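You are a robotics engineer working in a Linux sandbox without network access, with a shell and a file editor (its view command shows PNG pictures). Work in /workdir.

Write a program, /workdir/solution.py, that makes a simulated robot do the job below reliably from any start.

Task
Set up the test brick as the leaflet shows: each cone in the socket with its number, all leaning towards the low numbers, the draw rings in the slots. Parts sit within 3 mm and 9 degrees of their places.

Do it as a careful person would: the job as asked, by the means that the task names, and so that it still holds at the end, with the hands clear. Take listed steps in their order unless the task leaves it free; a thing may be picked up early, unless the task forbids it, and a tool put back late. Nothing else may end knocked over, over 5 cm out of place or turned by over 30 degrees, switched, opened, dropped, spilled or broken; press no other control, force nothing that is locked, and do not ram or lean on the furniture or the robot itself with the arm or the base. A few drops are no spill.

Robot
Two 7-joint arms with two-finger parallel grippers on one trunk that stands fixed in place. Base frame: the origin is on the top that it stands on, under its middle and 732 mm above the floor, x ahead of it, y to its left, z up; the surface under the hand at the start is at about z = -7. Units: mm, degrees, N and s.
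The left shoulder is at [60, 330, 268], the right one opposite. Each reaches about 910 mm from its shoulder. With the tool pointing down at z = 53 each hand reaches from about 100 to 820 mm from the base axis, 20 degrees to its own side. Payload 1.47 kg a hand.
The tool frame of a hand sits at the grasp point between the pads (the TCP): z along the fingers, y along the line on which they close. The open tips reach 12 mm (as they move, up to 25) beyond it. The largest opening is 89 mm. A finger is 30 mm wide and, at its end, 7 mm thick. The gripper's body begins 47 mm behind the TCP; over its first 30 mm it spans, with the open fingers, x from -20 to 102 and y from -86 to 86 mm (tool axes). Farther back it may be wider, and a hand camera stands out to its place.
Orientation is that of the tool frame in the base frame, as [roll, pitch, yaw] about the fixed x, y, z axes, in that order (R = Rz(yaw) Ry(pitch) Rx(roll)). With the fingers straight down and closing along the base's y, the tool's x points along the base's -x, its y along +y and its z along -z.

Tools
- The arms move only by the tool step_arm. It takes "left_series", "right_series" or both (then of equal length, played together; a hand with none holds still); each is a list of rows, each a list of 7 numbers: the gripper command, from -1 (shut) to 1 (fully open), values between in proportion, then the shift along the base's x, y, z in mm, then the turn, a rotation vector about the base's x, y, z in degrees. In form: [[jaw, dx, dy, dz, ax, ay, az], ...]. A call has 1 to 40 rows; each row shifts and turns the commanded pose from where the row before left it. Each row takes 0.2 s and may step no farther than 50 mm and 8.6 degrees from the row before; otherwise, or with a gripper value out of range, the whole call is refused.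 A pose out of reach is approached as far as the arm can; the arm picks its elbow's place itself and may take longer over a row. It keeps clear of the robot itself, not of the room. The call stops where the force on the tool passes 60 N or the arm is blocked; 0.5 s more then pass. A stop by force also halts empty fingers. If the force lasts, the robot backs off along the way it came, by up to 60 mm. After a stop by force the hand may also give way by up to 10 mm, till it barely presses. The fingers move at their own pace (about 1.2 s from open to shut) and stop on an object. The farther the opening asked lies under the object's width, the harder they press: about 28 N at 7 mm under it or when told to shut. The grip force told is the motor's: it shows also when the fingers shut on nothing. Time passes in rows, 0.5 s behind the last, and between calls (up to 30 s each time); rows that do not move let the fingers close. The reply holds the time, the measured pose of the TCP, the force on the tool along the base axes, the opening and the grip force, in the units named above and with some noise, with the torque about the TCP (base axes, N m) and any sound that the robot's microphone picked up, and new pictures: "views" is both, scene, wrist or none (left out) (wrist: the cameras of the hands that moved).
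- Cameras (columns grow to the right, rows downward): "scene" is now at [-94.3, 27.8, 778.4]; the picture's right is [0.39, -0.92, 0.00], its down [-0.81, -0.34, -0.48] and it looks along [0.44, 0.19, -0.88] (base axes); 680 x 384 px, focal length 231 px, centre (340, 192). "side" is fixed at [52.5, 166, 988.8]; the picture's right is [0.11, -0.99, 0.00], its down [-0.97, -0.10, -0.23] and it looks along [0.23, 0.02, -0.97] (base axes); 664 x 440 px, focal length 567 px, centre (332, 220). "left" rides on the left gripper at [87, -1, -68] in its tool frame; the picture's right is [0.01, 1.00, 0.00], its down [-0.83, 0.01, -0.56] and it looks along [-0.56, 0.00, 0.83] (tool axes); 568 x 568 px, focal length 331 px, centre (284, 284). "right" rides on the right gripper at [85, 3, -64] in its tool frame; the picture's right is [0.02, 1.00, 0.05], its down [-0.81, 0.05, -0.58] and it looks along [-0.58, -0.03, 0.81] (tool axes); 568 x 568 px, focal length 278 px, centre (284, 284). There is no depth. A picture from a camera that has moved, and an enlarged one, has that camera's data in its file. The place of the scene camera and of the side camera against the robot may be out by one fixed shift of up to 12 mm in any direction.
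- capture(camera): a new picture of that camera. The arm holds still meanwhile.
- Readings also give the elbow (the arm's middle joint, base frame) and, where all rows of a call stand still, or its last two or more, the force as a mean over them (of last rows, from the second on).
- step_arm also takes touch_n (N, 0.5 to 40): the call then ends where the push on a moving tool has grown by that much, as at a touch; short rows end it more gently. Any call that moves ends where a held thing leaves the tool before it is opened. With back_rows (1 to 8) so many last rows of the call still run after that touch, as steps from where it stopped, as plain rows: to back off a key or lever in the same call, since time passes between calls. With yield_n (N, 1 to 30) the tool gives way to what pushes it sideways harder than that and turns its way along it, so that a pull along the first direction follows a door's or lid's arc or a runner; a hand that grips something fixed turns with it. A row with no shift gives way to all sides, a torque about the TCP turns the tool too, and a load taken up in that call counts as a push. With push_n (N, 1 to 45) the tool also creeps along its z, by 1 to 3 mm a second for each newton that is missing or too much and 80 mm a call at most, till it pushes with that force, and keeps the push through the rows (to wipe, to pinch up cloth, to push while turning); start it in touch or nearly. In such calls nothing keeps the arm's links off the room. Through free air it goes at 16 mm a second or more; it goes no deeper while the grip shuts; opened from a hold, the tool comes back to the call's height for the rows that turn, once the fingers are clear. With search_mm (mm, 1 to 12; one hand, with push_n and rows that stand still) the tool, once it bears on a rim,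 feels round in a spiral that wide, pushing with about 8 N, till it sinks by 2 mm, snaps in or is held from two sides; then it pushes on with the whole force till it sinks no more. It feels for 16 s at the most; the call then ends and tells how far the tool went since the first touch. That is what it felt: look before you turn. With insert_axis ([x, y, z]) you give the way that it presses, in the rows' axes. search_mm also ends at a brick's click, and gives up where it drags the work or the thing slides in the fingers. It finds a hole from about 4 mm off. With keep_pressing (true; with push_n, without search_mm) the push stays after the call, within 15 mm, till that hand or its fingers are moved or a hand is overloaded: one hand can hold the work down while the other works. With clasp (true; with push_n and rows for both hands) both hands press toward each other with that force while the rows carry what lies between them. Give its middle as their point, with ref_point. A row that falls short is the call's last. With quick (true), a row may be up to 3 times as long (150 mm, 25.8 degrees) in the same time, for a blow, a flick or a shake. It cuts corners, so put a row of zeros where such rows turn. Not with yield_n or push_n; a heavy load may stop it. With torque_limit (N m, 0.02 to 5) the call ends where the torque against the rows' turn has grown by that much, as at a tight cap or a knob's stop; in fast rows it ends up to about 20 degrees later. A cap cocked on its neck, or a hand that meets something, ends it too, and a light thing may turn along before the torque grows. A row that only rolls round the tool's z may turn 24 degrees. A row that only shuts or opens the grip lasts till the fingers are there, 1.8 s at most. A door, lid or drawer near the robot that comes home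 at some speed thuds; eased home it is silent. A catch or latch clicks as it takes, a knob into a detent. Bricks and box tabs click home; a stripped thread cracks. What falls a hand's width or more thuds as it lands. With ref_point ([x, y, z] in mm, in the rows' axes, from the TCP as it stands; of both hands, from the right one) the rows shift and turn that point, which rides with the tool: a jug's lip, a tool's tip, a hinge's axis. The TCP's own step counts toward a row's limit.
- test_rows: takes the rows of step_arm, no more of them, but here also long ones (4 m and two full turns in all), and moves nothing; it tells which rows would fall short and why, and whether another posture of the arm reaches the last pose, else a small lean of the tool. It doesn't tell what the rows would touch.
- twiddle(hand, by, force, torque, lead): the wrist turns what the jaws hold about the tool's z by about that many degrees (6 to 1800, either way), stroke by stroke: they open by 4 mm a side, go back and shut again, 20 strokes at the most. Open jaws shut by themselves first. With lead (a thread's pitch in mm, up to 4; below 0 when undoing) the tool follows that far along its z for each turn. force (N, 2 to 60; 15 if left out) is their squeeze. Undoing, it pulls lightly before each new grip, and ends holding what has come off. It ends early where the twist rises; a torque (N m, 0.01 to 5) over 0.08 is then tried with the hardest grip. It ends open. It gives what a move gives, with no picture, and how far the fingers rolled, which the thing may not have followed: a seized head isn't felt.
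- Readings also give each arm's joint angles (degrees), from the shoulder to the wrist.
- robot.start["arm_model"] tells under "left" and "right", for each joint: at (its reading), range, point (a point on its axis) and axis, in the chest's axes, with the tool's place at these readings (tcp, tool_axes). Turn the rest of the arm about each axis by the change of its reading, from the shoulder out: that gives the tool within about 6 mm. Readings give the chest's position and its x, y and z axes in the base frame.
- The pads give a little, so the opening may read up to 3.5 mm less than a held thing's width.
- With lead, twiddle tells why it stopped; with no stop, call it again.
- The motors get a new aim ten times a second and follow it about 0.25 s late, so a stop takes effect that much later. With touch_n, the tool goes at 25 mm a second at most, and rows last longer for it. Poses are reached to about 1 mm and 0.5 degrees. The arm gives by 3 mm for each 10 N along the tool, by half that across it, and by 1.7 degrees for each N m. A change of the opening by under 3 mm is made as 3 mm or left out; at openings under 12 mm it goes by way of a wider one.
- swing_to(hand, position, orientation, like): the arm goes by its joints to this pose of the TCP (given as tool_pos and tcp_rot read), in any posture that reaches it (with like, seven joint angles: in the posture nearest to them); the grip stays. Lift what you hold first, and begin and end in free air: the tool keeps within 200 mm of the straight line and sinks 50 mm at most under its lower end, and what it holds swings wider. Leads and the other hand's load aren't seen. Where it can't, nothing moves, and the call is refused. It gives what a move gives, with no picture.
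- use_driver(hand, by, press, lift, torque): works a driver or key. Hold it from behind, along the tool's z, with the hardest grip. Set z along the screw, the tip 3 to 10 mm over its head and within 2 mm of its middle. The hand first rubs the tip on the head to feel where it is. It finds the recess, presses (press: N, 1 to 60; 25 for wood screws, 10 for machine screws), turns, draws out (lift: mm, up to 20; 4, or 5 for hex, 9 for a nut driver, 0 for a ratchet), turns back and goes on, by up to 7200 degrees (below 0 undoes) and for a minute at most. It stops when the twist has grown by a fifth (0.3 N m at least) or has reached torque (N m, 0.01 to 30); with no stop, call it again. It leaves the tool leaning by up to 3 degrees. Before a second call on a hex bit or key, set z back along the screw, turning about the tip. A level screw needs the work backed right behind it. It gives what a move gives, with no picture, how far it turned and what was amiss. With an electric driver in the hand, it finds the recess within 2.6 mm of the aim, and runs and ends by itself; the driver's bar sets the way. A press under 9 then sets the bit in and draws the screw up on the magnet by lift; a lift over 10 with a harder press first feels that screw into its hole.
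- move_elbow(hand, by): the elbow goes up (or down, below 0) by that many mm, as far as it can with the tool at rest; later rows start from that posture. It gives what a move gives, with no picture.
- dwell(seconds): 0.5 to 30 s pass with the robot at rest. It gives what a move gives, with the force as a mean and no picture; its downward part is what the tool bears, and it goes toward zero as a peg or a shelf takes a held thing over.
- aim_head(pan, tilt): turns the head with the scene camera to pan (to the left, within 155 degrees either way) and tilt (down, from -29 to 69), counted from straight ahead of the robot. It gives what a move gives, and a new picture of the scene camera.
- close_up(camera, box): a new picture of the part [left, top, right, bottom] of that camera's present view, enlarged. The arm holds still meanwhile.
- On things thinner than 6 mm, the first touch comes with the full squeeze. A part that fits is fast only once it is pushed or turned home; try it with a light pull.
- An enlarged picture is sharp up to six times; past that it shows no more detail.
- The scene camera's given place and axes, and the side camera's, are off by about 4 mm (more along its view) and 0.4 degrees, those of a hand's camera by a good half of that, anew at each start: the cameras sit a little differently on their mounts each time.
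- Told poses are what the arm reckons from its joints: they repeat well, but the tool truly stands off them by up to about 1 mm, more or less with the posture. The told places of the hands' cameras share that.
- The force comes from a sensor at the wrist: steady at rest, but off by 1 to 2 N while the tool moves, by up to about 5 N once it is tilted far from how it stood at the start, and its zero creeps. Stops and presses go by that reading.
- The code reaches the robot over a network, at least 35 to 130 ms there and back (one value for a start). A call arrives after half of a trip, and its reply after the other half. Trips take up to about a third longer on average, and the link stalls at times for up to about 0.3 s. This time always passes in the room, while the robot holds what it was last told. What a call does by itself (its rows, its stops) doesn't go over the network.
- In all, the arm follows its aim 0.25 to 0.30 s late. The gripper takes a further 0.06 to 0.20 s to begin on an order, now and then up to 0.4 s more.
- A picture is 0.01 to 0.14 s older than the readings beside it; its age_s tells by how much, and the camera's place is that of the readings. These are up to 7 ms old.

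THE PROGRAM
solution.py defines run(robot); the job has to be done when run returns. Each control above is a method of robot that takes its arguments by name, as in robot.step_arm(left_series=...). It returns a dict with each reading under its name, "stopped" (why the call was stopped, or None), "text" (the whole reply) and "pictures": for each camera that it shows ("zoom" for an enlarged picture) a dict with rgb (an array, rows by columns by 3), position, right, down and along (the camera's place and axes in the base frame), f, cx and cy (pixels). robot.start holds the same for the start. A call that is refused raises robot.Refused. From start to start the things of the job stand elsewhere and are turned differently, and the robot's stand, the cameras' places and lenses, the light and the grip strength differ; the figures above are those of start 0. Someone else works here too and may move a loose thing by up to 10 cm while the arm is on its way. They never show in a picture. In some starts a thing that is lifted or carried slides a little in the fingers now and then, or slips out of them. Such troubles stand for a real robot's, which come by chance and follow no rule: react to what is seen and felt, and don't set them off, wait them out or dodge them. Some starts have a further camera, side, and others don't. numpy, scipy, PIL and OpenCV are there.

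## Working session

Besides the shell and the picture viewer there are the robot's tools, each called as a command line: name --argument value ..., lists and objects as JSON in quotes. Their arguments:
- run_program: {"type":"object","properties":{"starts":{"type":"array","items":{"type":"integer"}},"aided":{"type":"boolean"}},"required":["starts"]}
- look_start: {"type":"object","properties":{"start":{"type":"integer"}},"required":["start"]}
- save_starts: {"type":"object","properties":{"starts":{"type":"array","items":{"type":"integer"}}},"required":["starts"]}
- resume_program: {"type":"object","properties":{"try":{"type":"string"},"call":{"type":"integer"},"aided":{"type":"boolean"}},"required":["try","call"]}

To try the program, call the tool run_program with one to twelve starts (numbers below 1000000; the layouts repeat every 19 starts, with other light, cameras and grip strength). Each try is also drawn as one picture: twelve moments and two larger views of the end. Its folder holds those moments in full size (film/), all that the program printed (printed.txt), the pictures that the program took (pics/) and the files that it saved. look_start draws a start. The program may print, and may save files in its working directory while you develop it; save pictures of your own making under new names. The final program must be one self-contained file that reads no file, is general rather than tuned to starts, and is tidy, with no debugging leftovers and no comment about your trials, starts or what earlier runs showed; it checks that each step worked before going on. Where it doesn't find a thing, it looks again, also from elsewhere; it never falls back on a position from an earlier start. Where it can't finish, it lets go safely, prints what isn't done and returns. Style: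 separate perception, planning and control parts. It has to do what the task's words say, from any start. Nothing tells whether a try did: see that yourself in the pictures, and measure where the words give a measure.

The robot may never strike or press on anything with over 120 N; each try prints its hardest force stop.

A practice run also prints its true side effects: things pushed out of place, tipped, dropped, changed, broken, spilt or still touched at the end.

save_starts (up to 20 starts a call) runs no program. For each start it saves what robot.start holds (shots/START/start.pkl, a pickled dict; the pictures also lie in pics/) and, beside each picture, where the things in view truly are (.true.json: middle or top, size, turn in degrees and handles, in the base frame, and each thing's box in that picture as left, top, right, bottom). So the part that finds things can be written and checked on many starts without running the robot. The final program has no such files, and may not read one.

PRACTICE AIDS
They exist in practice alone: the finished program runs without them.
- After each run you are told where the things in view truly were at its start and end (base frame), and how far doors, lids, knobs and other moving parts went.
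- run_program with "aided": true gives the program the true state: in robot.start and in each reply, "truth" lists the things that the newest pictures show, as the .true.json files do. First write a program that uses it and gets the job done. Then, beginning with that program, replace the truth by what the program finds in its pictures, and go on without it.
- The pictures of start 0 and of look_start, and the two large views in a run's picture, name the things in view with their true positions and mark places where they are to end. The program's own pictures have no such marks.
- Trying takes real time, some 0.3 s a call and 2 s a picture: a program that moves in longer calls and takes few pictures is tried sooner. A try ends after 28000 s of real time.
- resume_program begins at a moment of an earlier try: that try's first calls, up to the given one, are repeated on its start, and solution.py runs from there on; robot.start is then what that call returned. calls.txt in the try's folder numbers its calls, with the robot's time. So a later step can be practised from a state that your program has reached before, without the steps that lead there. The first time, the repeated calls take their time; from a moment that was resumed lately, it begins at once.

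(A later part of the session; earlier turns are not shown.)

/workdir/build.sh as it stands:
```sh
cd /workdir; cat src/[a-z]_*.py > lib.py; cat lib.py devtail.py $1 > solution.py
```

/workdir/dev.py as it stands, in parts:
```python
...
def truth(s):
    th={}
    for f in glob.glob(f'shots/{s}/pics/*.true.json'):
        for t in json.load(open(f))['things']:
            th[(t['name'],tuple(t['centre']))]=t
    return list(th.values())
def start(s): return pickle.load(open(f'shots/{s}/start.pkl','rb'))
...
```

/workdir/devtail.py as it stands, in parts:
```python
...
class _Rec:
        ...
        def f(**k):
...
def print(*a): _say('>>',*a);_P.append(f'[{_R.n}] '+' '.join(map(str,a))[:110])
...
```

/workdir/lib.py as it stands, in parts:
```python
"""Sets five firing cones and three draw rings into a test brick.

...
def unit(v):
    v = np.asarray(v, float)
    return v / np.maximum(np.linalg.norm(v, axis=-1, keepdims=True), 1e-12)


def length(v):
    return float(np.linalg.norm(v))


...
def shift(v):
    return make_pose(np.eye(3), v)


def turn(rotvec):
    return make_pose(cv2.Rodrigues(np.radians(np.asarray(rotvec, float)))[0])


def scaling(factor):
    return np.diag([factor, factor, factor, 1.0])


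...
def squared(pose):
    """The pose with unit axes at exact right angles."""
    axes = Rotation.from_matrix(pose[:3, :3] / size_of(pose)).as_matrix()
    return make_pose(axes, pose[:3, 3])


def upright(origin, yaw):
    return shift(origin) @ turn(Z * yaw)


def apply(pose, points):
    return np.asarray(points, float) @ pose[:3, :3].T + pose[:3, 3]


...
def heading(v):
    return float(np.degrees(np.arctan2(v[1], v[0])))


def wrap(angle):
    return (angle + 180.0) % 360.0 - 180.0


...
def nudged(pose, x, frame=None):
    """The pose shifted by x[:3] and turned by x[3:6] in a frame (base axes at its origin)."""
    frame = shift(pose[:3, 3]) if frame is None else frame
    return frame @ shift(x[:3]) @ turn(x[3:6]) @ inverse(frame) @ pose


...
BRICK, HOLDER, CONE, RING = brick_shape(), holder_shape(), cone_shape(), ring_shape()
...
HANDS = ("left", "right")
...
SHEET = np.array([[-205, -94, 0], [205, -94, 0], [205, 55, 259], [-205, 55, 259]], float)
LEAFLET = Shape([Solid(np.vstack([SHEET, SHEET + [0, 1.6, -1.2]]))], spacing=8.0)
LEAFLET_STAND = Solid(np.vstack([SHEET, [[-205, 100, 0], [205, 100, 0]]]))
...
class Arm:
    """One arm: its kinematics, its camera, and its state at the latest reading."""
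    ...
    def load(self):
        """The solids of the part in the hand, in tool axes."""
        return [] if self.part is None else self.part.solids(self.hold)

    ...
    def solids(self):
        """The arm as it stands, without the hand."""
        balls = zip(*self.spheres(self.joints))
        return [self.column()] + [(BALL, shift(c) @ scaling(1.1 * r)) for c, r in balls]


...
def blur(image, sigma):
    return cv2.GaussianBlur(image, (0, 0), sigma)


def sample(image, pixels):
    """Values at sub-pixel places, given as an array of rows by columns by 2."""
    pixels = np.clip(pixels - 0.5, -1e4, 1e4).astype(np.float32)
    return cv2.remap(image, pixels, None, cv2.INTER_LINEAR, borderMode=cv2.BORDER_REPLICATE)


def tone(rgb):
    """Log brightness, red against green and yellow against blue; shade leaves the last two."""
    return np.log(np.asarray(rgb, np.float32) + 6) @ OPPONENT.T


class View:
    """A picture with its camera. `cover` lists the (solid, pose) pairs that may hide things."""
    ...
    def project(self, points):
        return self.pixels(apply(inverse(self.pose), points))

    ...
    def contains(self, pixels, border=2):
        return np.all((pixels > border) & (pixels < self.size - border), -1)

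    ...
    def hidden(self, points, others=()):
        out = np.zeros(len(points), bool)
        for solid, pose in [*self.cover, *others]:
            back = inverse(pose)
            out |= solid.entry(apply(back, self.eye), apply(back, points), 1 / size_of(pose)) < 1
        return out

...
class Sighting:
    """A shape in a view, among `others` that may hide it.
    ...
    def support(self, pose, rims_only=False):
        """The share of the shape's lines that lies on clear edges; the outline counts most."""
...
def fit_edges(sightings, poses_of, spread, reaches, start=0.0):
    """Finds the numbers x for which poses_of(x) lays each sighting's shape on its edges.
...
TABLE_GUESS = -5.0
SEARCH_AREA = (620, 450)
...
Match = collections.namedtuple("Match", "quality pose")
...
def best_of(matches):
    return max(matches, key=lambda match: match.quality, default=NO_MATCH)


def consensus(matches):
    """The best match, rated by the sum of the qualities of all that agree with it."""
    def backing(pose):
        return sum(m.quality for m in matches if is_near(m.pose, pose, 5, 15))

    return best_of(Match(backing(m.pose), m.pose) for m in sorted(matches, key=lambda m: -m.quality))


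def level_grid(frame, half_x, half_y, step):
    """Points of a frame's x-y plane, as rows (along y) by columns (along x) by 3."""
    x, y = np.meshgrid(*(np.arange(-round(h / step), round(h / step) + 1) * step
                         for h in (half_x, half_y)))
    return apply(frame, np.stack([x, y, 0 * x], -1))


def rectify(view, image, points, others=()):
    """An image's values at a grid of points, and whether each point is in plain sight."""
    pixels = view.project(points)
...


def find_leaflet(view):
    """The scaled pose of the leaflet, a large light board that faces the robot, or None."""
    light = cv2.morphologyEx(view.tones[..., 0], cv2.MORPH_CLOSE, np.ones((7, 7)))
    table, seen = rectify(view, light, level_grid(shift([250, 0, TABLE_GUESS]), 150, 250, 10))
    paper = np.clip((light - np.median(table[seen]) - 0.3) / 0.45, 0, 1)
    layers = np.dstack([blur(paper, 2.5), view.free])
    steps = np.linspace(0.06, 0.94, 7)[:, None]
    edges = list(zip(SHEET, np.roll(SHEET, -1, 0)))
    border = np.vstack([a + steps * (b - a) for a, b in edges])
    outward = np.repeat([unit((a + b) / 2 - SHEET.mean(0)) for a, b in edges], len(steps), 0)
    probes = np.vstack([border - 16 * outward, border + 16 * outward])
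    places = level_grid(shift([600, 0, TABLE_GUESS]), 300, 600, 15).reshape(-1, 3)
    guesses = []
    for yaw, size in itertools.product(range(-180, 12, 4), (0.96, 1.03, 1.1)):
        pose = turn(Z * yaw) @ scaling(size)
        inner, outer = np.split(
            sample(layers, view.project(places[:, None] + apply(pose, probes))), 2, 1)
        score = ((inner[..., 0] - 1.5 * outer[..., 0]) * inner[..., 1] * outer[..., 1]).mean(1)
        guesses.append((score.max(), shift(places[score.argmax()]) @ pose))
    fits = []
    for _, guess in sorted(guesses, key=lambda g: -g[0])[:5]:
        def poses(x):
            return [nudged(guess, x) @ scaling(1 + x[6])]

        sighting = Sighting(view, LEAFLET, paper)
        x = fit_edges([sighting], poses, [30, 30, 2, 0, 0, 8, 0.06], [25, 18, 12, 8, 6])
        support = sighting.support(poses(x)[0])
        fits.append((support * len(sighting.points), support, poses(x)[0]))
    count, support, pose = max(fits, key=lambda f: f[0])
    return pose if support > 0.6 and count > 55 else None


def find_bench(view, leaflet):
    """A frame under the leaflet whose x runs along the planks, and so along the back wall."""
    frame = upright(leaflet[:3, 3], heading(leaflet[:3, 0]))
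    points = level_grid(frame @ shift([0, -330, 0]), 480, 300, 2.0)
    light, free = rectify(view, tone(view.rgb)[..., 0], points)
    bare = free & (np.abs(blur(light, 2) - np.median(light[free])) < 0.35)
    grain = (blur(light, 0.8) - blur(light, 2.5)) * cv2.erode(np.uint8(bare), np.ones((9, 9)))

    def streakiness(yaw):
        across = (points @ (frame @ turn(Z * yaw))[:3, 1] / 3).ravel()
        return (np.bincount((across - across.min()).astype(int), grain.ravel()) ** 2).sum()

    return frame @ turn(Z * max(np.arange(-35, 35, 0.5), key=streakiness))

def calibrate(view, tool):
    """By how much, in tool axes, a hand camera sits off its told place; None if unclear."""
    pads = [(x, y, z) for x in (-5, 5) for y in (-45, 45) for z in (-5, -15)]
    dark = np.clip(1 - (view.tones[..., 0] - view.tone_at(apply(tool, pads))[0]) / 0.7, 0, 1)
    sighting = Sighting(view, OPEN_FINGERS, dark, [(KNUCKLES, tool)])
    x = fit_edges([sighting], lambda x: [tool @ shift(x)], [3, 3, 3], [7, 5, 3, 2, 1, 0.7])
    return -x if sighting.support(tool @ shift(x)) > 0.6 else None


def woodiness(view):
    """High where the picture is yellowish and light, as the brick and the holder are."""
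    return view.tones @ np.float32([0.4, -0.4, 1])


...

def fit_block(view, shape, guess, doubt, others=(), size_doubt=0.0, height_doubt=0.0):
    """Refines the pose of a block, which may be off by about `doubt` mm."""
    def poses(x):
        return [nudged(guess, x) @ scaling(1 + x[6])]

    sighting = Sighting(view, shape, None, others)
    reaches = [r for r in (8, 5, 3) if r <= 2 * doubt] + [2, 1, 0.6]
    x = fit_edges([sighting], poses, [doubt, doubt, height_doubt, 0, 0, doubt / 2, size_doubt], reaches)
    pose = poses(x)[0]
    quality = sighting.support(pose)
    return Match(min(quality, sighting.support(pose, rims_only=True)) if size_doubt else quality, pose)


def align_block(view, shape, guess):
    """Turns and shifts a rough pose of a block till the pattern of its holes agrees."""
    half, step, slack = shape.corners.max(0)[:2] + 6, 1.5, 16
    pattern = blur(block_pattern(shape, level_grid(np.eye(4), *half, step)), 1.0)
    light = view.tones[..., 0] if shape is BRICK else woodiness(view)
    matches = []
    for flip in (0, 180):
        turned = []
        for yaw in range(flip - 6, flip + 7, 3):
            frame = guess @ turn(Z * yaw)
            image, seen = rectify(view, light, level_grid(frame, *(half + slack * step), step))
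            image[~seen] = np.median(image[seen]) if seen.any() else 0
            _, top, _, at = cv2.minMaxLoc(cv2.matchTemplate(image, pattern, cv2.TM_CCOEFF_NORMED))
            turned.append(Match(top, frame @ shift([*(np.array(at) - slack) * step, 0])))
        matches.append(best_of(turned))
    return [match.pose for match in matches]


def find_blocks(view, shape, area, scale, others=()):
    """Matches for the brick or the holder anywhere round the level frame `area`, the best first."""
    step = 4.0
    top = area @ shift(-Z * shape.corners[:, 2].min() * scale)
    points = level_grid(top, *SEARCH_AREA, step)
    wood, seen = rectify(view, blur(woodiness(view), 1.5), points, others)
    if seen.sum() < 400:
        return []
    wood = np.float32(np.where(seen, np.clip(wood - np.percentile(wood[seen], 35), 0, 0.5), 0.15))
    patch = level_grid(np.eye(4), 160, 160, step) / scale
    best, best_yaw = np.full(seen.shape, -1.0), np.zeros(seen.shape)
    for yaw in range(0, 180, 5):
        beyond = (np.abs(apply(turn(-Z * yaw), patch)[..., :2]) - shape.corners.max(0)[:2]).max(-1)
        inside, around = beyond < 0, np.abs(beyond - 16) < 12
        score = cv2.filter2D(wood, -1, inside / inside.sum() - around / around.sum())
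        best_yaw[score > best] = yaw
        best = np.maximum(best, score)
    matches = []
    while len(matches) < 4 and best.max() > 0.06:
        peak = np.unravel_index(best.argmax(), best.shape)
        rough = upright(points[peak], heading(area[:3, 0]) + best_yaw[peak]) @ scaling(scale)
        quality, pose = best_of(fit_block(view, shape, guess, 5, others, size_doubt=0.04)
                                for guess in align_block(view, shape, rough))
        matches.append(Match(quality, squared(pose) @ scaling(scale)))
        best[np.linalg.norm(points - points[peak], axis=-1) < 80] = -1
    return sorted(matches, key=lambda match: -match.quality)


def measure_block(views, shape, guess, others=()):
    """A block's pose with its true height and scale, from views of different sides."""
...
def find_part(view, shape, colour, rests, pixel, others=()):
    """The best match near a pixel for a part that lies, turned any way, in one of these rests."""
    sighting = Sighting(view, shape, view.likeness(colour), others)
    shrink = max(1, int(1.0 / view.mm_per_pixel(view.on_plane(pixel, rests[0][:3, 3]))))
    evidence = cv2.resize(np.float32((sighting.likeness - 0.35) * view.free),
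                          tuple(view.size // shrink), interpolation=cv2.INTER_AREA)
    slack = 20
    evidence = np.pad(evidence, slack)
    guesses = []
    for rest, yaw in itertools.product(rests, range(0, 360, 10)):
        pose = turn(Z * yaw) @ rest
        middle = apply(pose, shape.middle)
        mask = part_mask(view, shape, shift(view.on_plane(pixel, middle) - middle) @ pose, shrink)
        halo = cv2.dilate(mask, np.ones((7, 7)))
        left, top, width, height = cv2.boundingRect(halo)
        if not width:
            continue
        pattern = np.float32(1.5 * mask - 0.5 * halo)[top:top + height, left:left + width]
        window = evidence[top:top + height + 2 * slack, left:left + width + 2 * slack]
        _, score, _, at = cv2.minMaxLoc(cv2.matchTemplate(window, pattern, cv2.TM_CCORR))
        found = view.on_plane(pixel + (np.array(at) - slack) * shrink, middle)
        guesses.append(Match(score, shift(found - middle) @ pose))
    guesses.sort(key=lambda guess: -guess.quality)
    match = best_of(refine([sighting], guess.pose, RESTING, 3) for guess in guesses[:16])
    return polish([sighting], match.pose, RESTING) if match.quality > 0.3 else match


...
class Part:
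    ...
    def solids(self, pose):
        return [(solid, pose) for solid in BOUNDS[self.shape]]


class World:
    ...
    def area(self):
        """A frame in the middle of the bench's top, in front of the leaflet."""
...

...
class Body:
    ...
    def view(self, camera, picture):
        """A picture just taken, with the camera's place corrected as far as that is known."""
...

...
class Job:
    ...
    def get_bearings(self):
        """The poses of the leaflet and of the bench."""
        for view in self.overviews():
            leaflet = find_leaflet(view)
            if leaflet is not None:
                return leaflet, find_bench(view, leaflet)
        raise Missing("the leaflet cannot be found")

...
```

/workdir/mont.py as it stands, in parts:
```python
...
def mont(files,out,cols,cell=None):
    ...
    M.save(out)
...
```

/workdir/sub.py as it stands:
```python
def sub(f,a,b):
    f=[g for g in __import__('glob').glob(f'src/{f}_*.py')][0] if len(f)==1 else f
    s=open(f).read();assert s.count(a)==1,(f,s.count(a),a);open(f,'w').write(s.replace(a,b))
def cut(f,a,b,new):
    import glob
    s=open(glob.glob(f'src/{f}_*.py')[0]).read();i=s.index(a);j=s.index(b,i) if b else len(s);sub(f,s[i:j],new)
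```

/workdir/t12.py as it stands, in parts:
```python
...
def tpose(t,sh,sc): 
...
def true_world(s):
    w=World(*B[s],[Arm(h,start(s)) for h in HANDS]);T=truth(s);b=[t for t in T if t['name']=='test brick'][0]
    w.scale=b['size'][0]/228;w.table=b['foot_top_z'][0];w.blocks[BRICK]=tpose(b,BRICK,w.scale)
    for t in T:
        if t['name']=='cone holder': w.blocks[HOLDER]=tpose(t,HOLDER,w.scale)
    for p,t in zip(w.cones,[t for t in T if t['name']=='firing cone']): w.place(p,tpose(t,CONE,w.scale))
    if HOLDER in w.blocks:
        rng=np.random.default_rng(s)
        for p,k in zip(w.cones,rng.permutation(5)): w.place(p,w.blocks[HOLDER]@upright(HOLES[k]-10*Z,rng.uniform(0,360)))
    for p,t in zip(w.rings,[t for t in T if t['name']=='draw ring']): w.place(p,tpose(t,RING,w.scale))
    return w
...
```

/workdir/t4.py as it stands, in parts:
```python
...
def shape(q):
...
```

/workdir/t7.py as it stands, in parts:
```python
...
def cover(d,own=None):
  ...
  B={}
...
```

```bash
cd /workdir && export OMP_NUM_THREADS=1 && S=$(ls shots | sort -n | while read s; do [ -f shots/$s/start.pkl ] && echo $s; done); cat > t30.py <<'E'
from t7 import *
for s in map(int,sys.argv[1:]):
    d=start(s)
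    for h in HANDS:
        c=calibrate(View(d['pictures'][h]),Arm(h,d).tool)
        if c is None or length(c)>8: print(s,h,c)
E
(python t7.py $S > a.txt & python t30.py $S > b.txt; wait; cat a.txt; echo; cat b.txt); python - <<'E'
from t7 import *
B=pickle.load(open('bench.pkl','rb'))
for l in range(19): print(l,[round(heading(B[s][1][:3,0])) for s in B if s%19==l])
E
```

```text
54 [11.11 14.72] -0.4 -4 -139.9 1.9
60 [-18.67  -2.96] 0.7 -6 -137.8 1.9
64 [ 74.29 -15.6 ] 0.2 -61 -98.3 1.8
69 [-17.94  -6.72] -1.0 -8 -38.5 2.0

3 right None
67 right None
79 right None
0 [-100, -100, -101, -100, -100, -100]
1 [-31, -30, -30, -31, -30, -31]
2 [-140, -142, -141, -141, -141, -150]
3 [-138, -138, -138, -138, -138]
4 [-35, -35, -35, -35, -35]
5 [-86, -86, -85, -85, -86]
6 [-33, -32, -32, -32, -33]
7 [-87, -87, -87, -98, -86]
8 [-82, -82, -82, -83, -82]
9 [-134, -134, -134, -134]
10 [-88, -88, -88, -88, -88]
11 [-90, -91, -90, -90, -90]
12 [-39, -39, -38, -39, -39]
13 [-9, -10, -10, -10, -9]
14 [-131, -131, -131, -131]
15 [-30, -30, -29, -30, -30]
16 [-140, -140, -140, -140, -140]
17 [-15, -16, -15, -15, -16]
18 [-125, -124, -133, -125, -133]
```

```bash
cd /workdir && export OMP_NUM_THREADS=1 && cat > t31.py <<'E'
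from t7 import *
B=pickle.load(open('bench.pkl','rb'));ims=[]
for s in map(int,sys.argv[1:]):
    d=start(s);v=View(d['pictures']['scene'],cover=cover(d));P,b=B[s]
    im=np.uint8(v.rgb).copy();cv2.polylines(im,[np.int32(v.project(apply(P,SHEET)))],True,(255,0,255))
    cv2.polylines(im,[np.int32(v.project(apply(b,[[-400,-300,0],[400,-300,0]])))],True,(0,255,255));ims.append(im)
mont(ims,'v/a.png',2)
E
python t31.py 64 97 56 94
```

```text
(no output)
```

View /workdir/v/a.png

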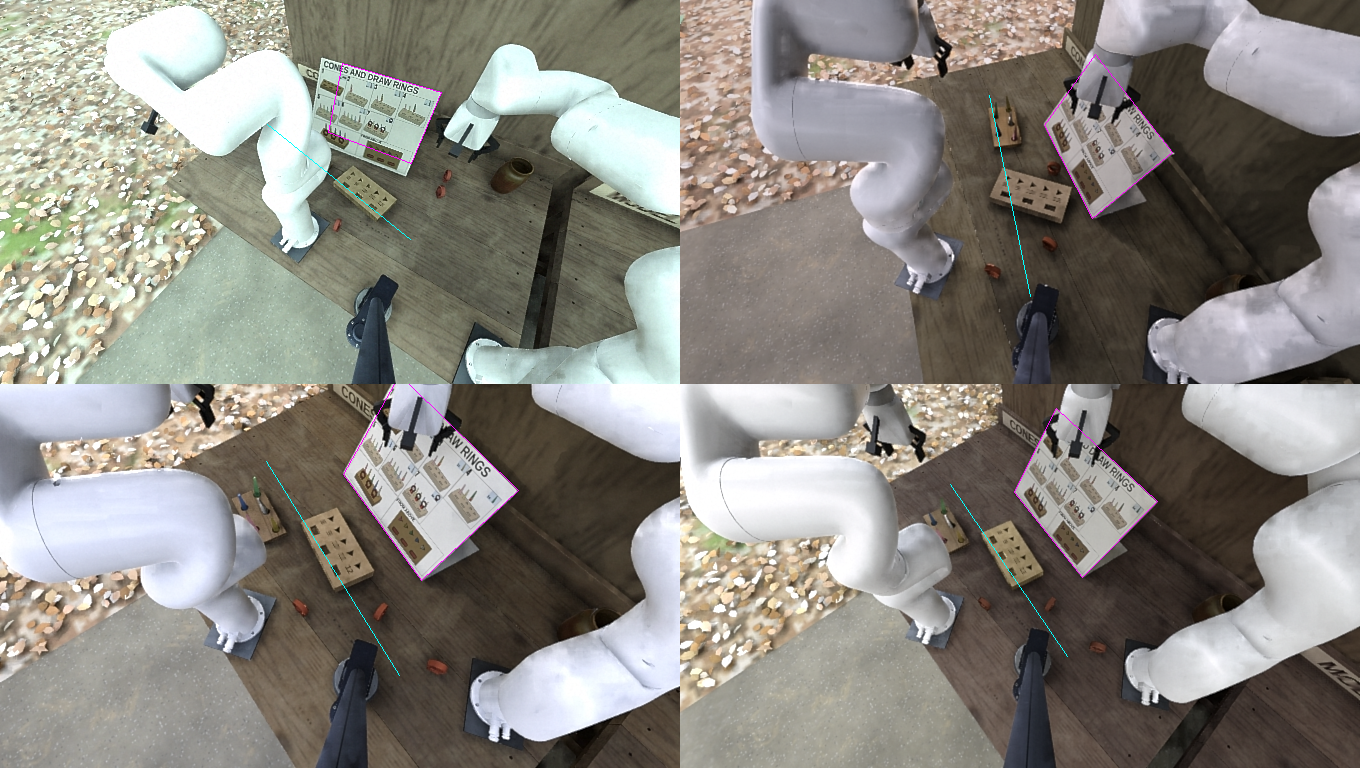

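```bash
cd /workdir && export OMP_NUM_THREADS=1 && cat > t32.py <<'E'
from t7 import *
B=pickle.load(open('bench.pkl','rb'));ims=[]
for s in map(int,sys.argv[1:]):
    d=start(s);view=View(d['pictures']['scene'],cover=cover(d))
    light = cv2.morphologyEx(view.tones[..., 0], cv2.MORPH_CLOSE, np.ones((7, 7)))
    table, seen = rectify(view, light, level_grid(shift([250, 0, TABLE_GUESS]), 150, 250, 10))
    paper = np.clip((light - np.median(table[seen]) - 0.3) / 0.45, 0, 1)
    ims.append(np.uint8(255*np.dstack([paper,paper*view.free,paper])))
mont(ims,'v/a.png',2)
print(sorted({[t for t in truth(s) if t['name']=='leaflet'][0]['size'][0] for s in B}))
E
python t32.py 64 7 60 69
```

```text
[389.0, 392.0, 394.0, 399.0, 401.0, 402.0, 407.0, 410.0, 415.0, 429.0, 437.0, 443.0, 448.0, 450.0, 452.0, 455.0]
```

View /workdir/v/a.png

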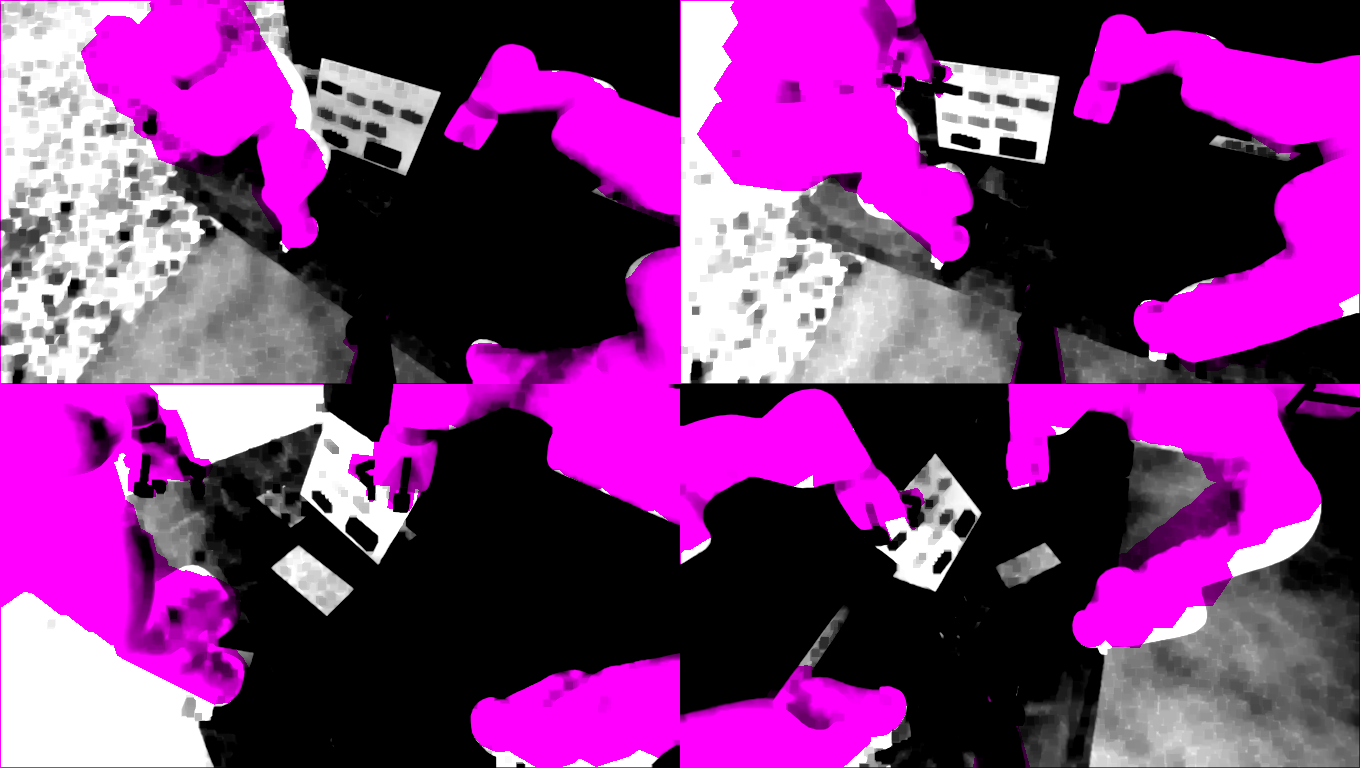

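```bash
cd /workdir && export OMP_NUM_THREADS=1 && python - <<'E'
from sub import *
sub('d','''    layers = np.dstack([blur(paper, 2.5), view.free])
''','''    blank = cv2.morphologyEx(paper, cv2.MORPH_CLOSE, cv2.getStructuringElement(cv2.MORPH_ELLIPSE, (23, 23)))
    layers = np.dstack([blur((paper + blank) / 2, 2.5), view.free])
''')
sub('d','key=lambda g: -g[0])[:5]:','key=lambda g: -g[0])[:10]:')
sub('d','''        across = (points @ (frame @ turn(Z * yaw))[:3, 1] / 3).ravel()
        return (np.bincount((across - across.min()).astype(int), grain.ravel()) ** 2).sum()
''','''        across = (points @ (frame @ turn(Z * yaw))[:3, 1] / 4).ravel()
        return (np.bincount((across - across.min() + 0.25).astype(int), grain.ravel()) ** 2).sum()
''')
E
sh build.sh; cat > t33.py <<'E'
from t7 import *
B=pickle.load(open('bench.pkl','rb'))
T=[-100,-30,-141,-138,-35,-86,-32,-87,-82,-134,-88,-90,-39,-10,-131,-30,-140,-15,-125]
R=[]
for s in B:
    d=start(s);view=View(d['pictures']['scene'],cover=cover(d));leaflet=B[s][0]
    frame = upright(leaflet[:3, 3], heading(leaflet[:3, 0]))
    points = level_grid(frame @ shift([0, -330, 0]), 480, 300, 2.0)
    light, free = rectify(view, tone(view.rgb)[..., 0], points)
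    bare = free & (np.abs(blur(light, 2) - np.median(light[free])) < 0.35)
    grain = (blur(light, 0.8) - blur(light, 2.5)) * cv2.erode(np.uint8(bare), np.ones((9, 9)))
    Y_=np.arange(-35,35,.5);r=[]
    I=[]
    for yaw in Y_:
        across = (points @ (frame @ turn(Z * yaw))[:3, 1] / 4).ravel();I.append((across - across.min() + 0.25).astype(int))
    for g in (grain,grain.clip(-.03,.03),grain.clip(-.015,.015),np.sign(grain)):
        S=np.array([(np.bincount(i,g.ravel())**2).sum() for i in I]);e=np.abs(Y_+heading(leaflet[:3,0])-T[s%19])
        r.append(S[e<2].max()/S[e>4].max())
    R.append(r)
    if min(r)<1.4: print(s,np.array(r))
print(np.percentile(R,[0,10,50],axis=0))
E
S=$(ls shots | sort -n | while read s; do [ -f shots/$s/start.pkl ] && echo $s; done); (python t33.py > b.txt & python t7.py $S > a.txt; wait; cat a.txt b.txt)
```

```text
11 [-14.95  22.88] 0.7 -43 -89.8 1.8
30 [69.64 68.73] -0.6 -65 -91.1 2.0
49 [-15.83  26.64] 0.5 -45 -90.0 1.7
51 [ 36.04 -38.08] -140.4 -27 169.6 2.0
54 [11.18 14.73] -0.4 -4 -139.9 1.9
60 [-18.58  -2.97] 0.7 -6 -137.8 1.7
69 [-17.93  -6.69] -1.0 -8 -39.0 1.9
77 [-26.87  10.06] -0.3 -40 -30.3 1.9
1 [7.8  1.65 1.42 1.39]
2 [1.33 1.3  1.24 1.21]
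3 [3.18 1.4  1.29 1.24]
4 [3.4  1.56 1.4  1.32]
5 [2.17 1.56 1.37 1.29]
7 [1.36 1.44 1.34 1.29]
8 [3.06 1.38 1.24 1.21]
9 [1.31 1.09 1.03 1.03]
11 [1.39 1.51 1.44 1.4 ]
12 [1.35 1.25 1.2  1.22]
13 [1.25 1.38 1.38 1.38]
14 [2.07 1.26 1.17 1.15]
15 [2.08 1.34 1.29 1.27]
16 [1.79 1.33 1.25 1.22]
17 [2.25 1.28 1.22 1.2 ]
18 [1.73 0.99 0.97 0.97]
19 [2.76 1.49 1.41 1.37]
20 [2.54 1.46 1.38 1.36]
21 [1.37 1.44 1.34 1.32]
22 [1.68 1.39 1.34 1.23]
26 [2.42 1.4  1.3  1.28]
27 [3.86 1.43 1.3  1.28]
28 [1.76 1.2  1.14 1.13]
29 [1.82 1.32 1.24 1.18]
32 [1.76 1.46 1.33 1.22]
33 [1.97 1.35 1.23 1.18]
34 [3.88 1.56 1.39 1.33]
37 [1.93 1.08 1.01 0.99]
38 [1.73 1.34 1.24 1.22]
39 [3.96 1.45 1.32 1.29]
40 [1.67 1.53 1.4  1.33]
41 [1.49 1.27 1.19 1.13]
42 [2.31 1.44 1.26 1.2 ]
43 [1.77 1.53 1.45 1.39]
45 [2.37 1.28 1.17 1.14]
46 [4.32 1.64 1.45 1.38]
47 [2.94 1.06 0.99 0.97]
48 [1.42 1.66 1.49 1.4 ]
50 [3.05 1.39 1.26 1.23]
53 [1.33 1.31 1.25 1.21]
56 [0.96 0.94 0.94 0.98]
57 [2.04 1.44 1.37 1.3 ]
60 [2.65 1.37 1.24 1.17]
62 [1.64 1.5  1.33 1.3 ]
64 [0.76 1.41 1.27 1.25]
65 [3.04 1.33 1.2  1.18]
66 [2.88 1.07 1.   0.99]
67 [2.79 1.68 1.43 1.31]
69 [1.75 1.31 1.2  1.2 ]
71 [2.18 1.28 1.19 1.18]
72 [2.47 1.41 1.31 1.26]
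75 [1.77 1.26 1.15 1.11]
76 [2.03 1.38 1.37 1.37]
78 [1.6  1.36 1.35 1.33]
79 [2.25 1.21 1.12 1.09]
83 [2.38 1.32 1.22 1.18]
84 [3.9  1.59 1.42 1.34]
86 [3.71 1.54 1.38 1.32]
88 [2.08 1.16 1.1  1.1 ]
89 [1.8  1.45 1.41 1.39]
90 [2.05 1.55 1.37 1.32]
92 [2.87 1.37 1.23 1.19]
93 [2.57 1.42 1.24 1.13]
94 [0.85 1.05 1.01 0.99]
95 [1.92 1.39 1.3  1.26]
97 [0.82 1.17 1.16 1.11]
[[0.76 0.94 0.94 0.97]
 [1.36 1.21 1.15 1.11]
 [2.29 1.45 1.37 1.32]]
```

```bash
cd /workdir && export OMP_NUM_THREADS=1 && python t31.py 11 30 51 77 && cat > t33.py <<'E'
from t7 import *
B=pickle.load(open('bench.pkl','rb'))
T=[-100,-30,-141,-138,-35,-86,-32,-87,-82,-134,-88,-90,-39,-10,-131,-30,-140,-15,-125]
R=[]
for s in list(B)[int(sys.argv[1])::2]:
  d=start(s);L=[t for t in truth(s) if t['name']=='leaflet'][0];leaflet=upright([*L['centre'][:2],-5],L['yaw'])@scaling(L['size'][0]/410)
  frame = upright(leaflet[:3, 3], heading(leaflet[:3, 0]))
  points = level_grid(frame @ shift([0, -330, 0]), 480, 300, 2.0)
  Y_=np.arange(-35,35,.5);I=[];SS=[]
  for yaw in Y_:
        across = (points @ (frame @ turn(Z * yaw))[:3, 1] / 4).ravel();I.append((across - across.min() + 0.25).astype(int))
  for cam in ('scene','left','right'):
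    view=View(d['pictures'][cam],cover=cover(d,cam))
    light, free = rectify(view, tone(view.rgb)[..., 0], points,[(LEAFLET_STAND,leaflet)])
    if cam=='scene': assert free.any()
    bare = free & (np.abs(blur(light, 2) - np.median(light[free])) < 0.35) if free.any() else free
    grain = (blur(light, 0.8) - blur(light, 2.5)) * cv2.erode(np.uint8(bare), np.ones((9, 9)))
    SS.append([[(np.bincount(i,g.ravel())**p).sum() for i in I] for g in (grain,grain.clip(-.03,.03)) for p in (2,4)])
  e=np.abs(Y_+heading(leaflet[:3,0])-T[s%19]);SS=np.array(SS)
  r=[S[e<2.5].max()/S[e>4].max() for S in [*SS[0],*SS.sum(0)]]
  R.append(r)
  if min(r[4:])<1.2: print(s,np.array(r))
print(np.percentile(R,[0,10,50],axis=0))
E
(python t33.py 0 > b.txt & python t33.py 1 > a.txt; wait; cat a.txt b.txt)
```

```text
9 [1.61 3.13 1.12 1.16 1.52 3.72 1.1  1.17]
37 [ 1.98  6.73  1.19  1.73  2.7  19.19  1.14  2.07]
56 [ 1.21  3.9   1.01  1.43  2.21 39.18  1.1   2.46]
97 [0.76 0.39 1.22 2.37 1.18 2.71 1.39 3.14]
[[ 0.76  0.39  1.01  1.16  1.18  2.3   1.1   1.17]
 [ 1.43  2.92  1.22  1.92  1.96  6.13  1.3   2.29]
 [ 2.58 27.37  1.52  3.62  2.91 42.64  1.57  4.78]]
94 [1.18 1.17 1.07 1.5  1.98 5.96 1.17 2.19]
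[[ 1.18  0.6   1.07  1.48  1.52  1.22  1.17  2.1 ]
 [ 1.54  1.94  1.25  2.09  1.94  4.14  1.32  2.25]
 [ 2.66 32.09  1.5   3.65  2.74 32.08  1.55  3.9 ]]
```

View /workdir/v/a.png

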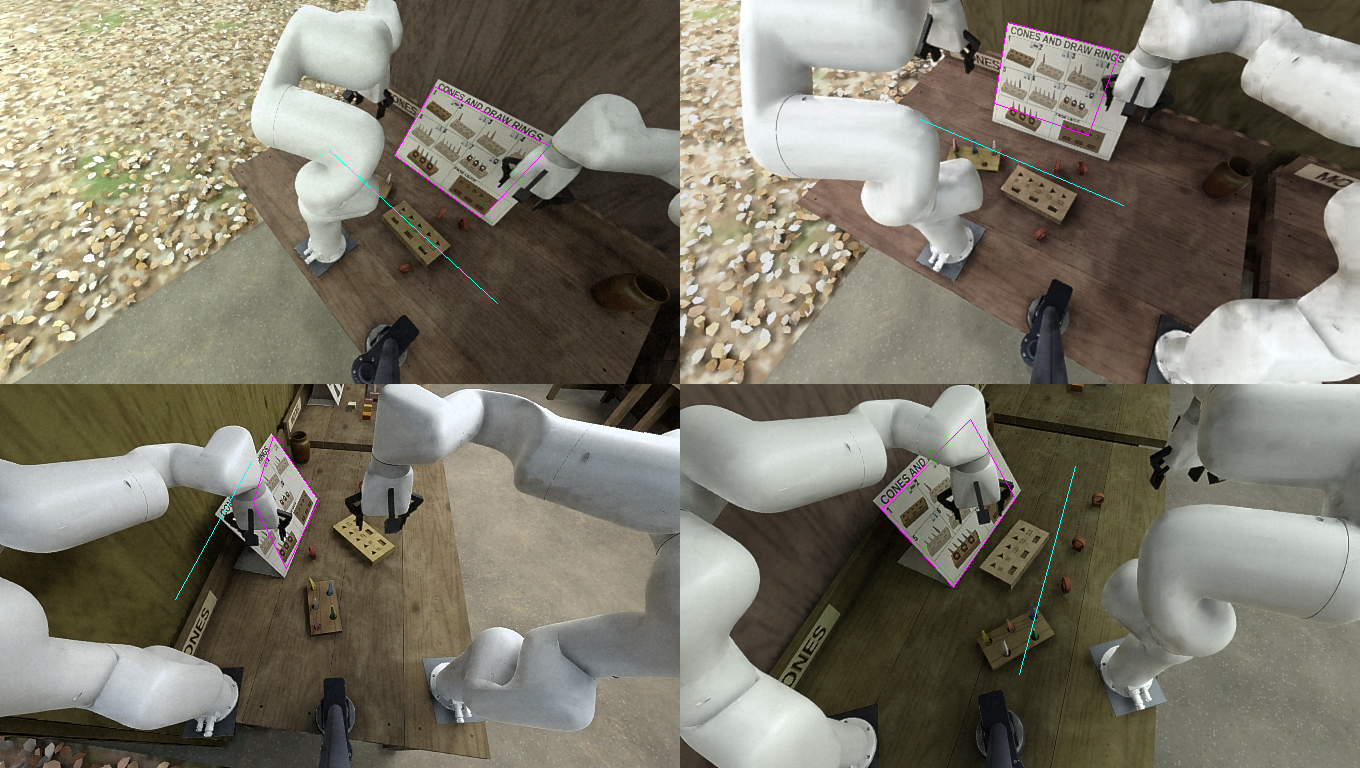

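```bash
cd /workdir && export OMP_NUM_THREADS=1 && python - <<'E'
from sub import *
cut('d','def find_leaflet','def calibrate','''def find_leaflet(view):
    """The scaled pose of the leaflet, a large light board that faces the robot, or None."""
    light = cv2.morphologyEx(view.tones[..., 0], cv2.MORPH_CLOSE, np.ones((7, 7)))
    table, seen = rectify(view, light, level_grid(shift([250, 0, TABLE_GUESS]), 150, 250, 10))
    bench = np.median(table[seen] if seen.any() else light)
    paper = np.clip((light - bench - 0.3) / 0.45, 0, 1)
    steps = np.linspace(0.06, 0.94, 7)[:, None]
    edges = list(zip(SHEET, np.roll(SHEET, -1, 0)))
    border = np.vstack([a + steps * (b - a) for a, b in edges])
    outward = np.repeat([unit((a + b) / 2 - SHEET.mean(0)) for a, b in edges], len(steps), 0)

    def contrast(layers, pose, places, width):
        probes = apply(pose, np.vstack([border - width * outward, border + width * outward]))
        inner, outer = np.split(sample(layers, view.project(places[:, None] + probes)), 2, 1)
        return ((inner[..., 0] - 1.5 * outer[..., 0]) * inner[..., 1] * outer[..., 1]).mean(1)

    coarse, fine = (np.dstack([blur(paper, sigma), view.free]) for sigma in (2.5, 0.5))
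    places = level_grid(shift([600, 0, TABLE_GUESS]), 300, 600, 15).reshape(-1, 3)
    guesses, fits = [], []
    for yaw, size in itertools.product(range(-180, 12, 4), (0.96, 1.03, 1.1)):
        pose = turn(Z * yaw) @ scaling(size)
        score = contrast(coarse, pose, places, 16)
        guesses.append(Match(score.max(), shift(places[score.argmax()]) @ pose))
    for (_, guess), widest in itertools.product(ranked(guesses)[:10], (25, 12)):
        def poses(x):
            return [nudged(guess, x) @ scaling(1 + x[6])]

        sighting = Sighting(view, LEAFLET, paper)
        reaches = [reach for reach in (25, 18, 12, 8, 6) if reach <= widest]
        pose, = poses(fit_edges([sighting], poses, [30, 30, 2, 0, 0, 8, 0.06], reaches))
        fits.append(Match(sighting.support(pose) * contrast(fine, pose, np.zeros((1, 3)), 9)[0], pose))
    quality, pose = best_of(fits)
    QQ.append(quality)
    return pose if quality > 0.12 else None

QQ=[]
def find_bench(views, leaflet):
    """A frame under the leaflet whose x runs along the planks, and so along the back wall."""
    frame = upright(leaflet[:3, 3], heading(leaflet[:3, 0]))
    points = level_grid(frame @ shift([0, -330, 0]), 480, 300, 2.0)
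    grains = []
    for view in views:
        light, free = rectify(view, tone(view.rgb)[..., 0], points, [(LEAFLET_STAND, leaflet)])
        if free.any():
            bare = free & (np.abs(blur(light, 2) - np.median(light[free])) < 0.35)
            grain = np.clip(blur(light, 0.8) - blur(light, 2.5), -0.05, 0.05)
            grains.append(grain * cv2.erode(np.uint8(bare), np.ones((9, 9))))

    def streakiness(yaw):
        across = (points @ (frame @ turn(Z * yaw))[:3, 1] / 4).ravel()
        strips = (across - across.min() + 0.25).astype(int)
        return sum((np.bincount(strips, grain.ravel()) ** 4).sum() for grain in grains)

    return frame @ turn(Z * max(np.arange(-35, 35, 0.5), key=streakiness))


''')
sub('d','''def consensus(matches):''','''def ranked(matches):
    return sorted(matches, key=lambda match: -match.quality)


def consensus(matches):''')
sub('d','for m in sorted(matches, key=lambda m: -m.quality))','for m in ranked(matches))')
sub('d','''    return sorted(matches, key=lambda match: -match.quality)


def measure_block''','''    return ranked(matches)


def measure_block''')
sub('d','''    guesses.sort(key=lambda guess: -guess.quality)
''','')
sub('d','for guess in guesses[:16])','for guess in ranked(guesses)[:16])')
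E
sh build.sh; cat > t34.py <<'E'
from t7 import *
import lib
T=[-100,-30,-141,-138,-35,-86,-32,-87,-82,-134,-88,-90,-39,-10,-131,-30,-140,-15,-125]
S=sorted(int(f.split('/')[1]) for f in glob.glob('shots/*/start.pkl'));B={};Q=[]
for s in S[int(sys.argv[1])::2]:
    d=start(s);V=[View(d['pictures'][c],cover=cover(d,c)) for c in ('scene','left','right')]
    P=find_leaflet(V[0]);L=[t for t in truth(s) if t['name']=='leaflet'][0]
    if P is None: print(s,'none');continue
    b=find_bench(V,P);B[s]=(P,b);q=getattr(lib,'QQ',[1])[-1];Q.append(q)
    if length(P[:2,3]-L['centre'][:2])>18 or abs(heading(b[:3,0])-T[s%19])>2 or q<.25: print(s,round(q,2),P[:2,3]-L['centre'][:2],round(heading(P[:3,0])-L['yaw'],1),round(length(P[:3,0])*410-L['size'][0]),round(heading(b[:3,0])-T[s%19],1))
pickle.dump(B,open(f'bench{sys.argv[1]}.pkl','wb'));print(np.percentile(Q,[0,10,50,100]))
E
(python t34.py 0 > b.txt & python t34.py 1 > a.txt; wait; cat a.txt b.txt)
```

```text
54 0.64 [11.86 16.79] 0.3 -2 0.3
60 0.55 [-18.72  -2.99] 0.7 -6 0.2
97 0.51 [10.66 15.65] 0.8 -1 -0.2
[0.3  0.41 0.62 0.83]
69 0.5 [-17.94  -6.72] -1.0 -8 0.5
[0.39 0.48 0.6  0.81]
```

```bash
cd /workdir && export OMP_NUM_THREADS=1 && python - <<'E'
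from sub import *
import pickle
pickle.dump(dict(sorted({**pickle.load(open('bench0.pkl','rb')),**pickle.load(open('bench1.pkl','rb'))}.items())),open('bench.pkl','wb'))
sub('d','''    QQ.append(quality)
    return pose if quality > 0.12 else None

QQ=[]
''','''    return pose if quality > 0.2 else None


''')
sub('h','''                return leaflet, find_bench(view, leaflet)
''','''                near = [self.body.view(hand, self.body.pictures[hand]) for hand in HANDS]
                return leaflet, find_bench([view, *near], leaflet)
''')
E
sh build.sh; cat > t35.py <<'E'
from t12 import *
import lib
out=[];t0=time.time()
for s in list(B)[int(sys.argv[1])::2]:
    d=start(s);w=World(*B[s],[Arm(h,d) for h in HANDS])
    for sh,nm in ((HOLDER,'cone holder'),(BRICK,'test brick')):
        if nm[0] not in sys.argv[2]: continue
        t=[t for t in truth(s) if t['name']==nm]
        if not t: continue
        t=t[0];P=tpose(t,sh,1)
        for cam in d['pictures']:
            v=View(d['pictures'][cam],cover=cover(d,cam));g=level_grid(P,90,45,15).reshape(-1,3)
            vis=(v.contains(v.project(g))&~v.hidden(g,w.solids())).mean()
            if vis<.75: continue
            r=find_blocks(v,sh,w.area(),1.0,w.solids())
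            ok=[length((m.pose-P)[:2,3])<35 for m in r];k=ok.index(True) if any(ok) else 9
            good=k<9 and abs(wrap(heading(r[k].pose[:3,0])-t['yaw']))<5 and r[k].quality>.58
            out.append((nm,cam,k,good))
            if k>1: print(s,nm,cam,round(vis,2),k,end='; ')
print()
for nm in ('cone holder','test brick'):
  for cam in ('scene','side','left','right'):
    o=[x for x in out if x[:2]==(nm,cam)]
    if o: print(nm,cam,len(o),'miss',sum(x[2]>1 for x in o),'poor',sum(not x[3] for x in o))
print(time.time()-t0)
E
(python t35.py 0 ct > b.txt & python t35.py 1 ct > a.txt; wait; cat a.txt b.txt)
```

```text
21 cone holder scene 1.0 9; 27 test brick left 0.81 9; 33 cone holder scene 0.99 9; 37 cone holder scene 0.9 9; 51 cone holder scene 1.0 9; 51 cone holder right 1.0 9; 51 cone holder left 0.76 9; 51 cone holder side 1.0 9; 54 cone holder scene 1.0 9; 56 cone holder scene 0.88 9; 76 cone holder scene 0.78 9; 76 cone holder left 0.96 9; 76 cone holder side 1.0 9; 80 cone holder scene 0.97 9; 80 cone holder side 1.0 9; 91 test brick side 0.95 9; 
cone holder scene 38 miss 8 poor 9
cone holder side 43 miss 3 poor 3
cone holder left 28 miss 2 poor 2
cone holder right 11 miss 1 poor 1
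test brick scene 48 miss 0 poor 0
test brick side 43 miss 1 poor 1
test brick left 17 miss 1 poor 1
test brick right 22 miss 0 poor 0
271.42003297805786
0 cone holder scene 0.79 9; 22 cone holder right 0.9 9; 36 cone holder scene 1.0 9; 36 cone holder side 0.92 9; 57 cone holder scene 0.84 9; 67 test brick scene 0.88 9; 73 cone holder scene 1.0 9; 73 cone holder left 1.0 9; 77 cone holder scene 1.0 9; 77 cone holder side 1.0 9; 94 cone holder scene 0.9 9; 
cone holder scene 42 miss 6 poor 10
cone holder side 45 miss 2 poor 4
cone holder left 23 miss 1 poor 1
cone holder right 9 miss 1 poor 1
test brick scene 48 miss 1 poor 1
test brick side 41 miss 0 poor 0
test brick left 16 miss 0 poor 0
test brick right 27 miss 0 poor 0
289.25924253463745
```

```bash
cd /workdir && export OMP_NUM_THREADS=1 && cp -r src src_v2 && python - <<'E'
from sub import *
cut('d','def woodiness','def fit_block','''def block_cues(view, points, step, others):
    """Two maps of a level grid: how yellowish and light it is, and where small spots stand out."""
    rgb, seen = rectify(view, blur(view.rgb, 0.8), points, others)
    tones, ground = tone(rgb), tone(cv2.medianBlur(np.uint8(rgb), int(30 / step) * 2 + 1))
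    wood = tones @ np.float32([0.4, -0.4, 1])
    wood -= np.percentile(wood[seen], 35) if seen.any() else 0
    spots = np.linalg.norm((tones - ground) * [0.7, 1, 1], axis=-1)
    return [np.float32(np.where(seen, cue.clip(0, 0.5), 0.15)) for cue in (wood, spots)]


def block_patterns(shape, points):
    """The weights of both cues at these points of a block's top and of its surroundings."""
    beyond = (np.abs(points[..., :2]) - shape.corners.max(0)[:2]).max(-1)
    holes = np.zeros(beyond.shape, bool)
    for corners, _ in shape.rims:
        inward = np.cross(Z, np.roll(corners, -1, 0) - corners)
        holes |= (points @ inward.T - (corners * inward).sum(1)).min(-1) > 0
    top, around = (beyond < 0) & ~holes, np.abs(beyond - 16) < 12
    return [a / a.sum() - b / b.sum() for a, b in ((top, around), (holes, top | around))]


''')
cut('d','def align_block','def measure_block','''def find_blocks(view, shape, area, scale, others=()):
    """Matches for the brick or the holder anywhere round the level frame `area`, the best first."""
    step, yaws = 3.0, np.arange(0, 360, 4)
    points = level_grid(area @ shift(-Z * shape.corners[:, 2].min() * scale), *SEARCH_AREA, step)
    left, top, width, height = cv2.boundingRect(np.uint8(view.contains(view.project(points))))
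    if min(width, height) < 20:
        return []
    points = points[top:top + height, left:left + width]
    cues, patch = block_cues(view, points, step, others), level_grid(np.eye(4), 160, 160, step) / scale
    best, best_yaw = np.full((2, height, width), -1.0)
    for yaw in yaws:
        patterns = block_patterns(shape, apply(turn(-Z * yaw), patch))
        score = sum(cv2.filter2D(cue - 0.15, -1, pattern, borderType=cv2.BORDER_CONSTANT)
                    for cue, pattern in zip(cues, patterns))
        best_yaw[score > best] = yaw
        best = np.maximum(best, score)
    matches = []
    while len(matches) < 4 and best.max() > 0.06:
        peak = np.unravel_index(best.argmax(), best.shape)
        rough = upright(points[peak], heading(area[:3, 0]) + best_yaw[peak]) @ scaling(scale)
        quality, pose = best_of(fit_block(view, shape, rough @ turn(Z * flip), 5, others, size_doubt=0.04)
                                for flip in (0, 180))
        matches.append(Match(quality, squared(pose) @ scaling(scale)))
        best[np.linalg.norm(points - points[peak], axis=-1) < 80] = -1
    return ranked(matches)


''')
sub('d','''    cues, patch = block_cues(view, points, step, others), level_grid(np.eye(4), 160, 160, step) / scale
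''','''    cues = block_cues(view, points, step, others)
    patterns = block_patterns(shape, level_grid(np.eye(4), 168, 168, step) / scale)
    side = len(patterns[0])
''')
sub('d','''        patterns = block_patterns(shape, apply(turn(-Z * yaw), patch))
        score = sum(cv2.filter2D(cue - 0.15, -1, pattern, borderType=cv2.BORDER_CONSTANT)
                    for cue, pattern in zip(cues, patterns))
''','''        spin = cv2.getRotationMatrix2D((side // 2, side // 2), -float(yaw), 1)
        score = sum(cv2.filter2D(cue, -1, cv2.warpAffine(pattern, spin, (side, side)),
                                 borderType=cv2.BORDER_CONSTANT) for cue, pattern in zip(cues, patterns))
''')
sub('d','np.where(seen, cue.clip(0, 0.5), 0.15)','seen * (cue.clip(0, 0.5) - 0.15)')
E
sh build.sh; (python t35.py 0 ct > b.txt & python t35.py 1 ct > a.txt; wait; cat a.txt b.txt)
```

```text
68 test brick right 0.85 2; 
cone holder scene 38 miss 0 poor 1
cone holder side 43 miss 0 poor 0
cone holder left 28 miss 0 poor 0
cone holder right 11 miss 0 poor 0
test brick scene 48 miss 0 poor 0
test brick side 43 miss 0 poor 0
test brick left 17 miss 0 poor 0
test brick right 22 miss 1 poor 1
407.20353865623474

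cone holder scene 42 miss 0 poor 0
cone holder side 45 miss 0 poor 1
cone holder left 23 miss 0 poor 0
cone holder right 9 miss 0 poor 0
test brick scene 48 miss 0 poor 0
test brick side 41 miss 0 poor 0
test brick left 16 miss 0 poor 0
test brick right 27 miss 0 poor 1
423.1097421646118
```

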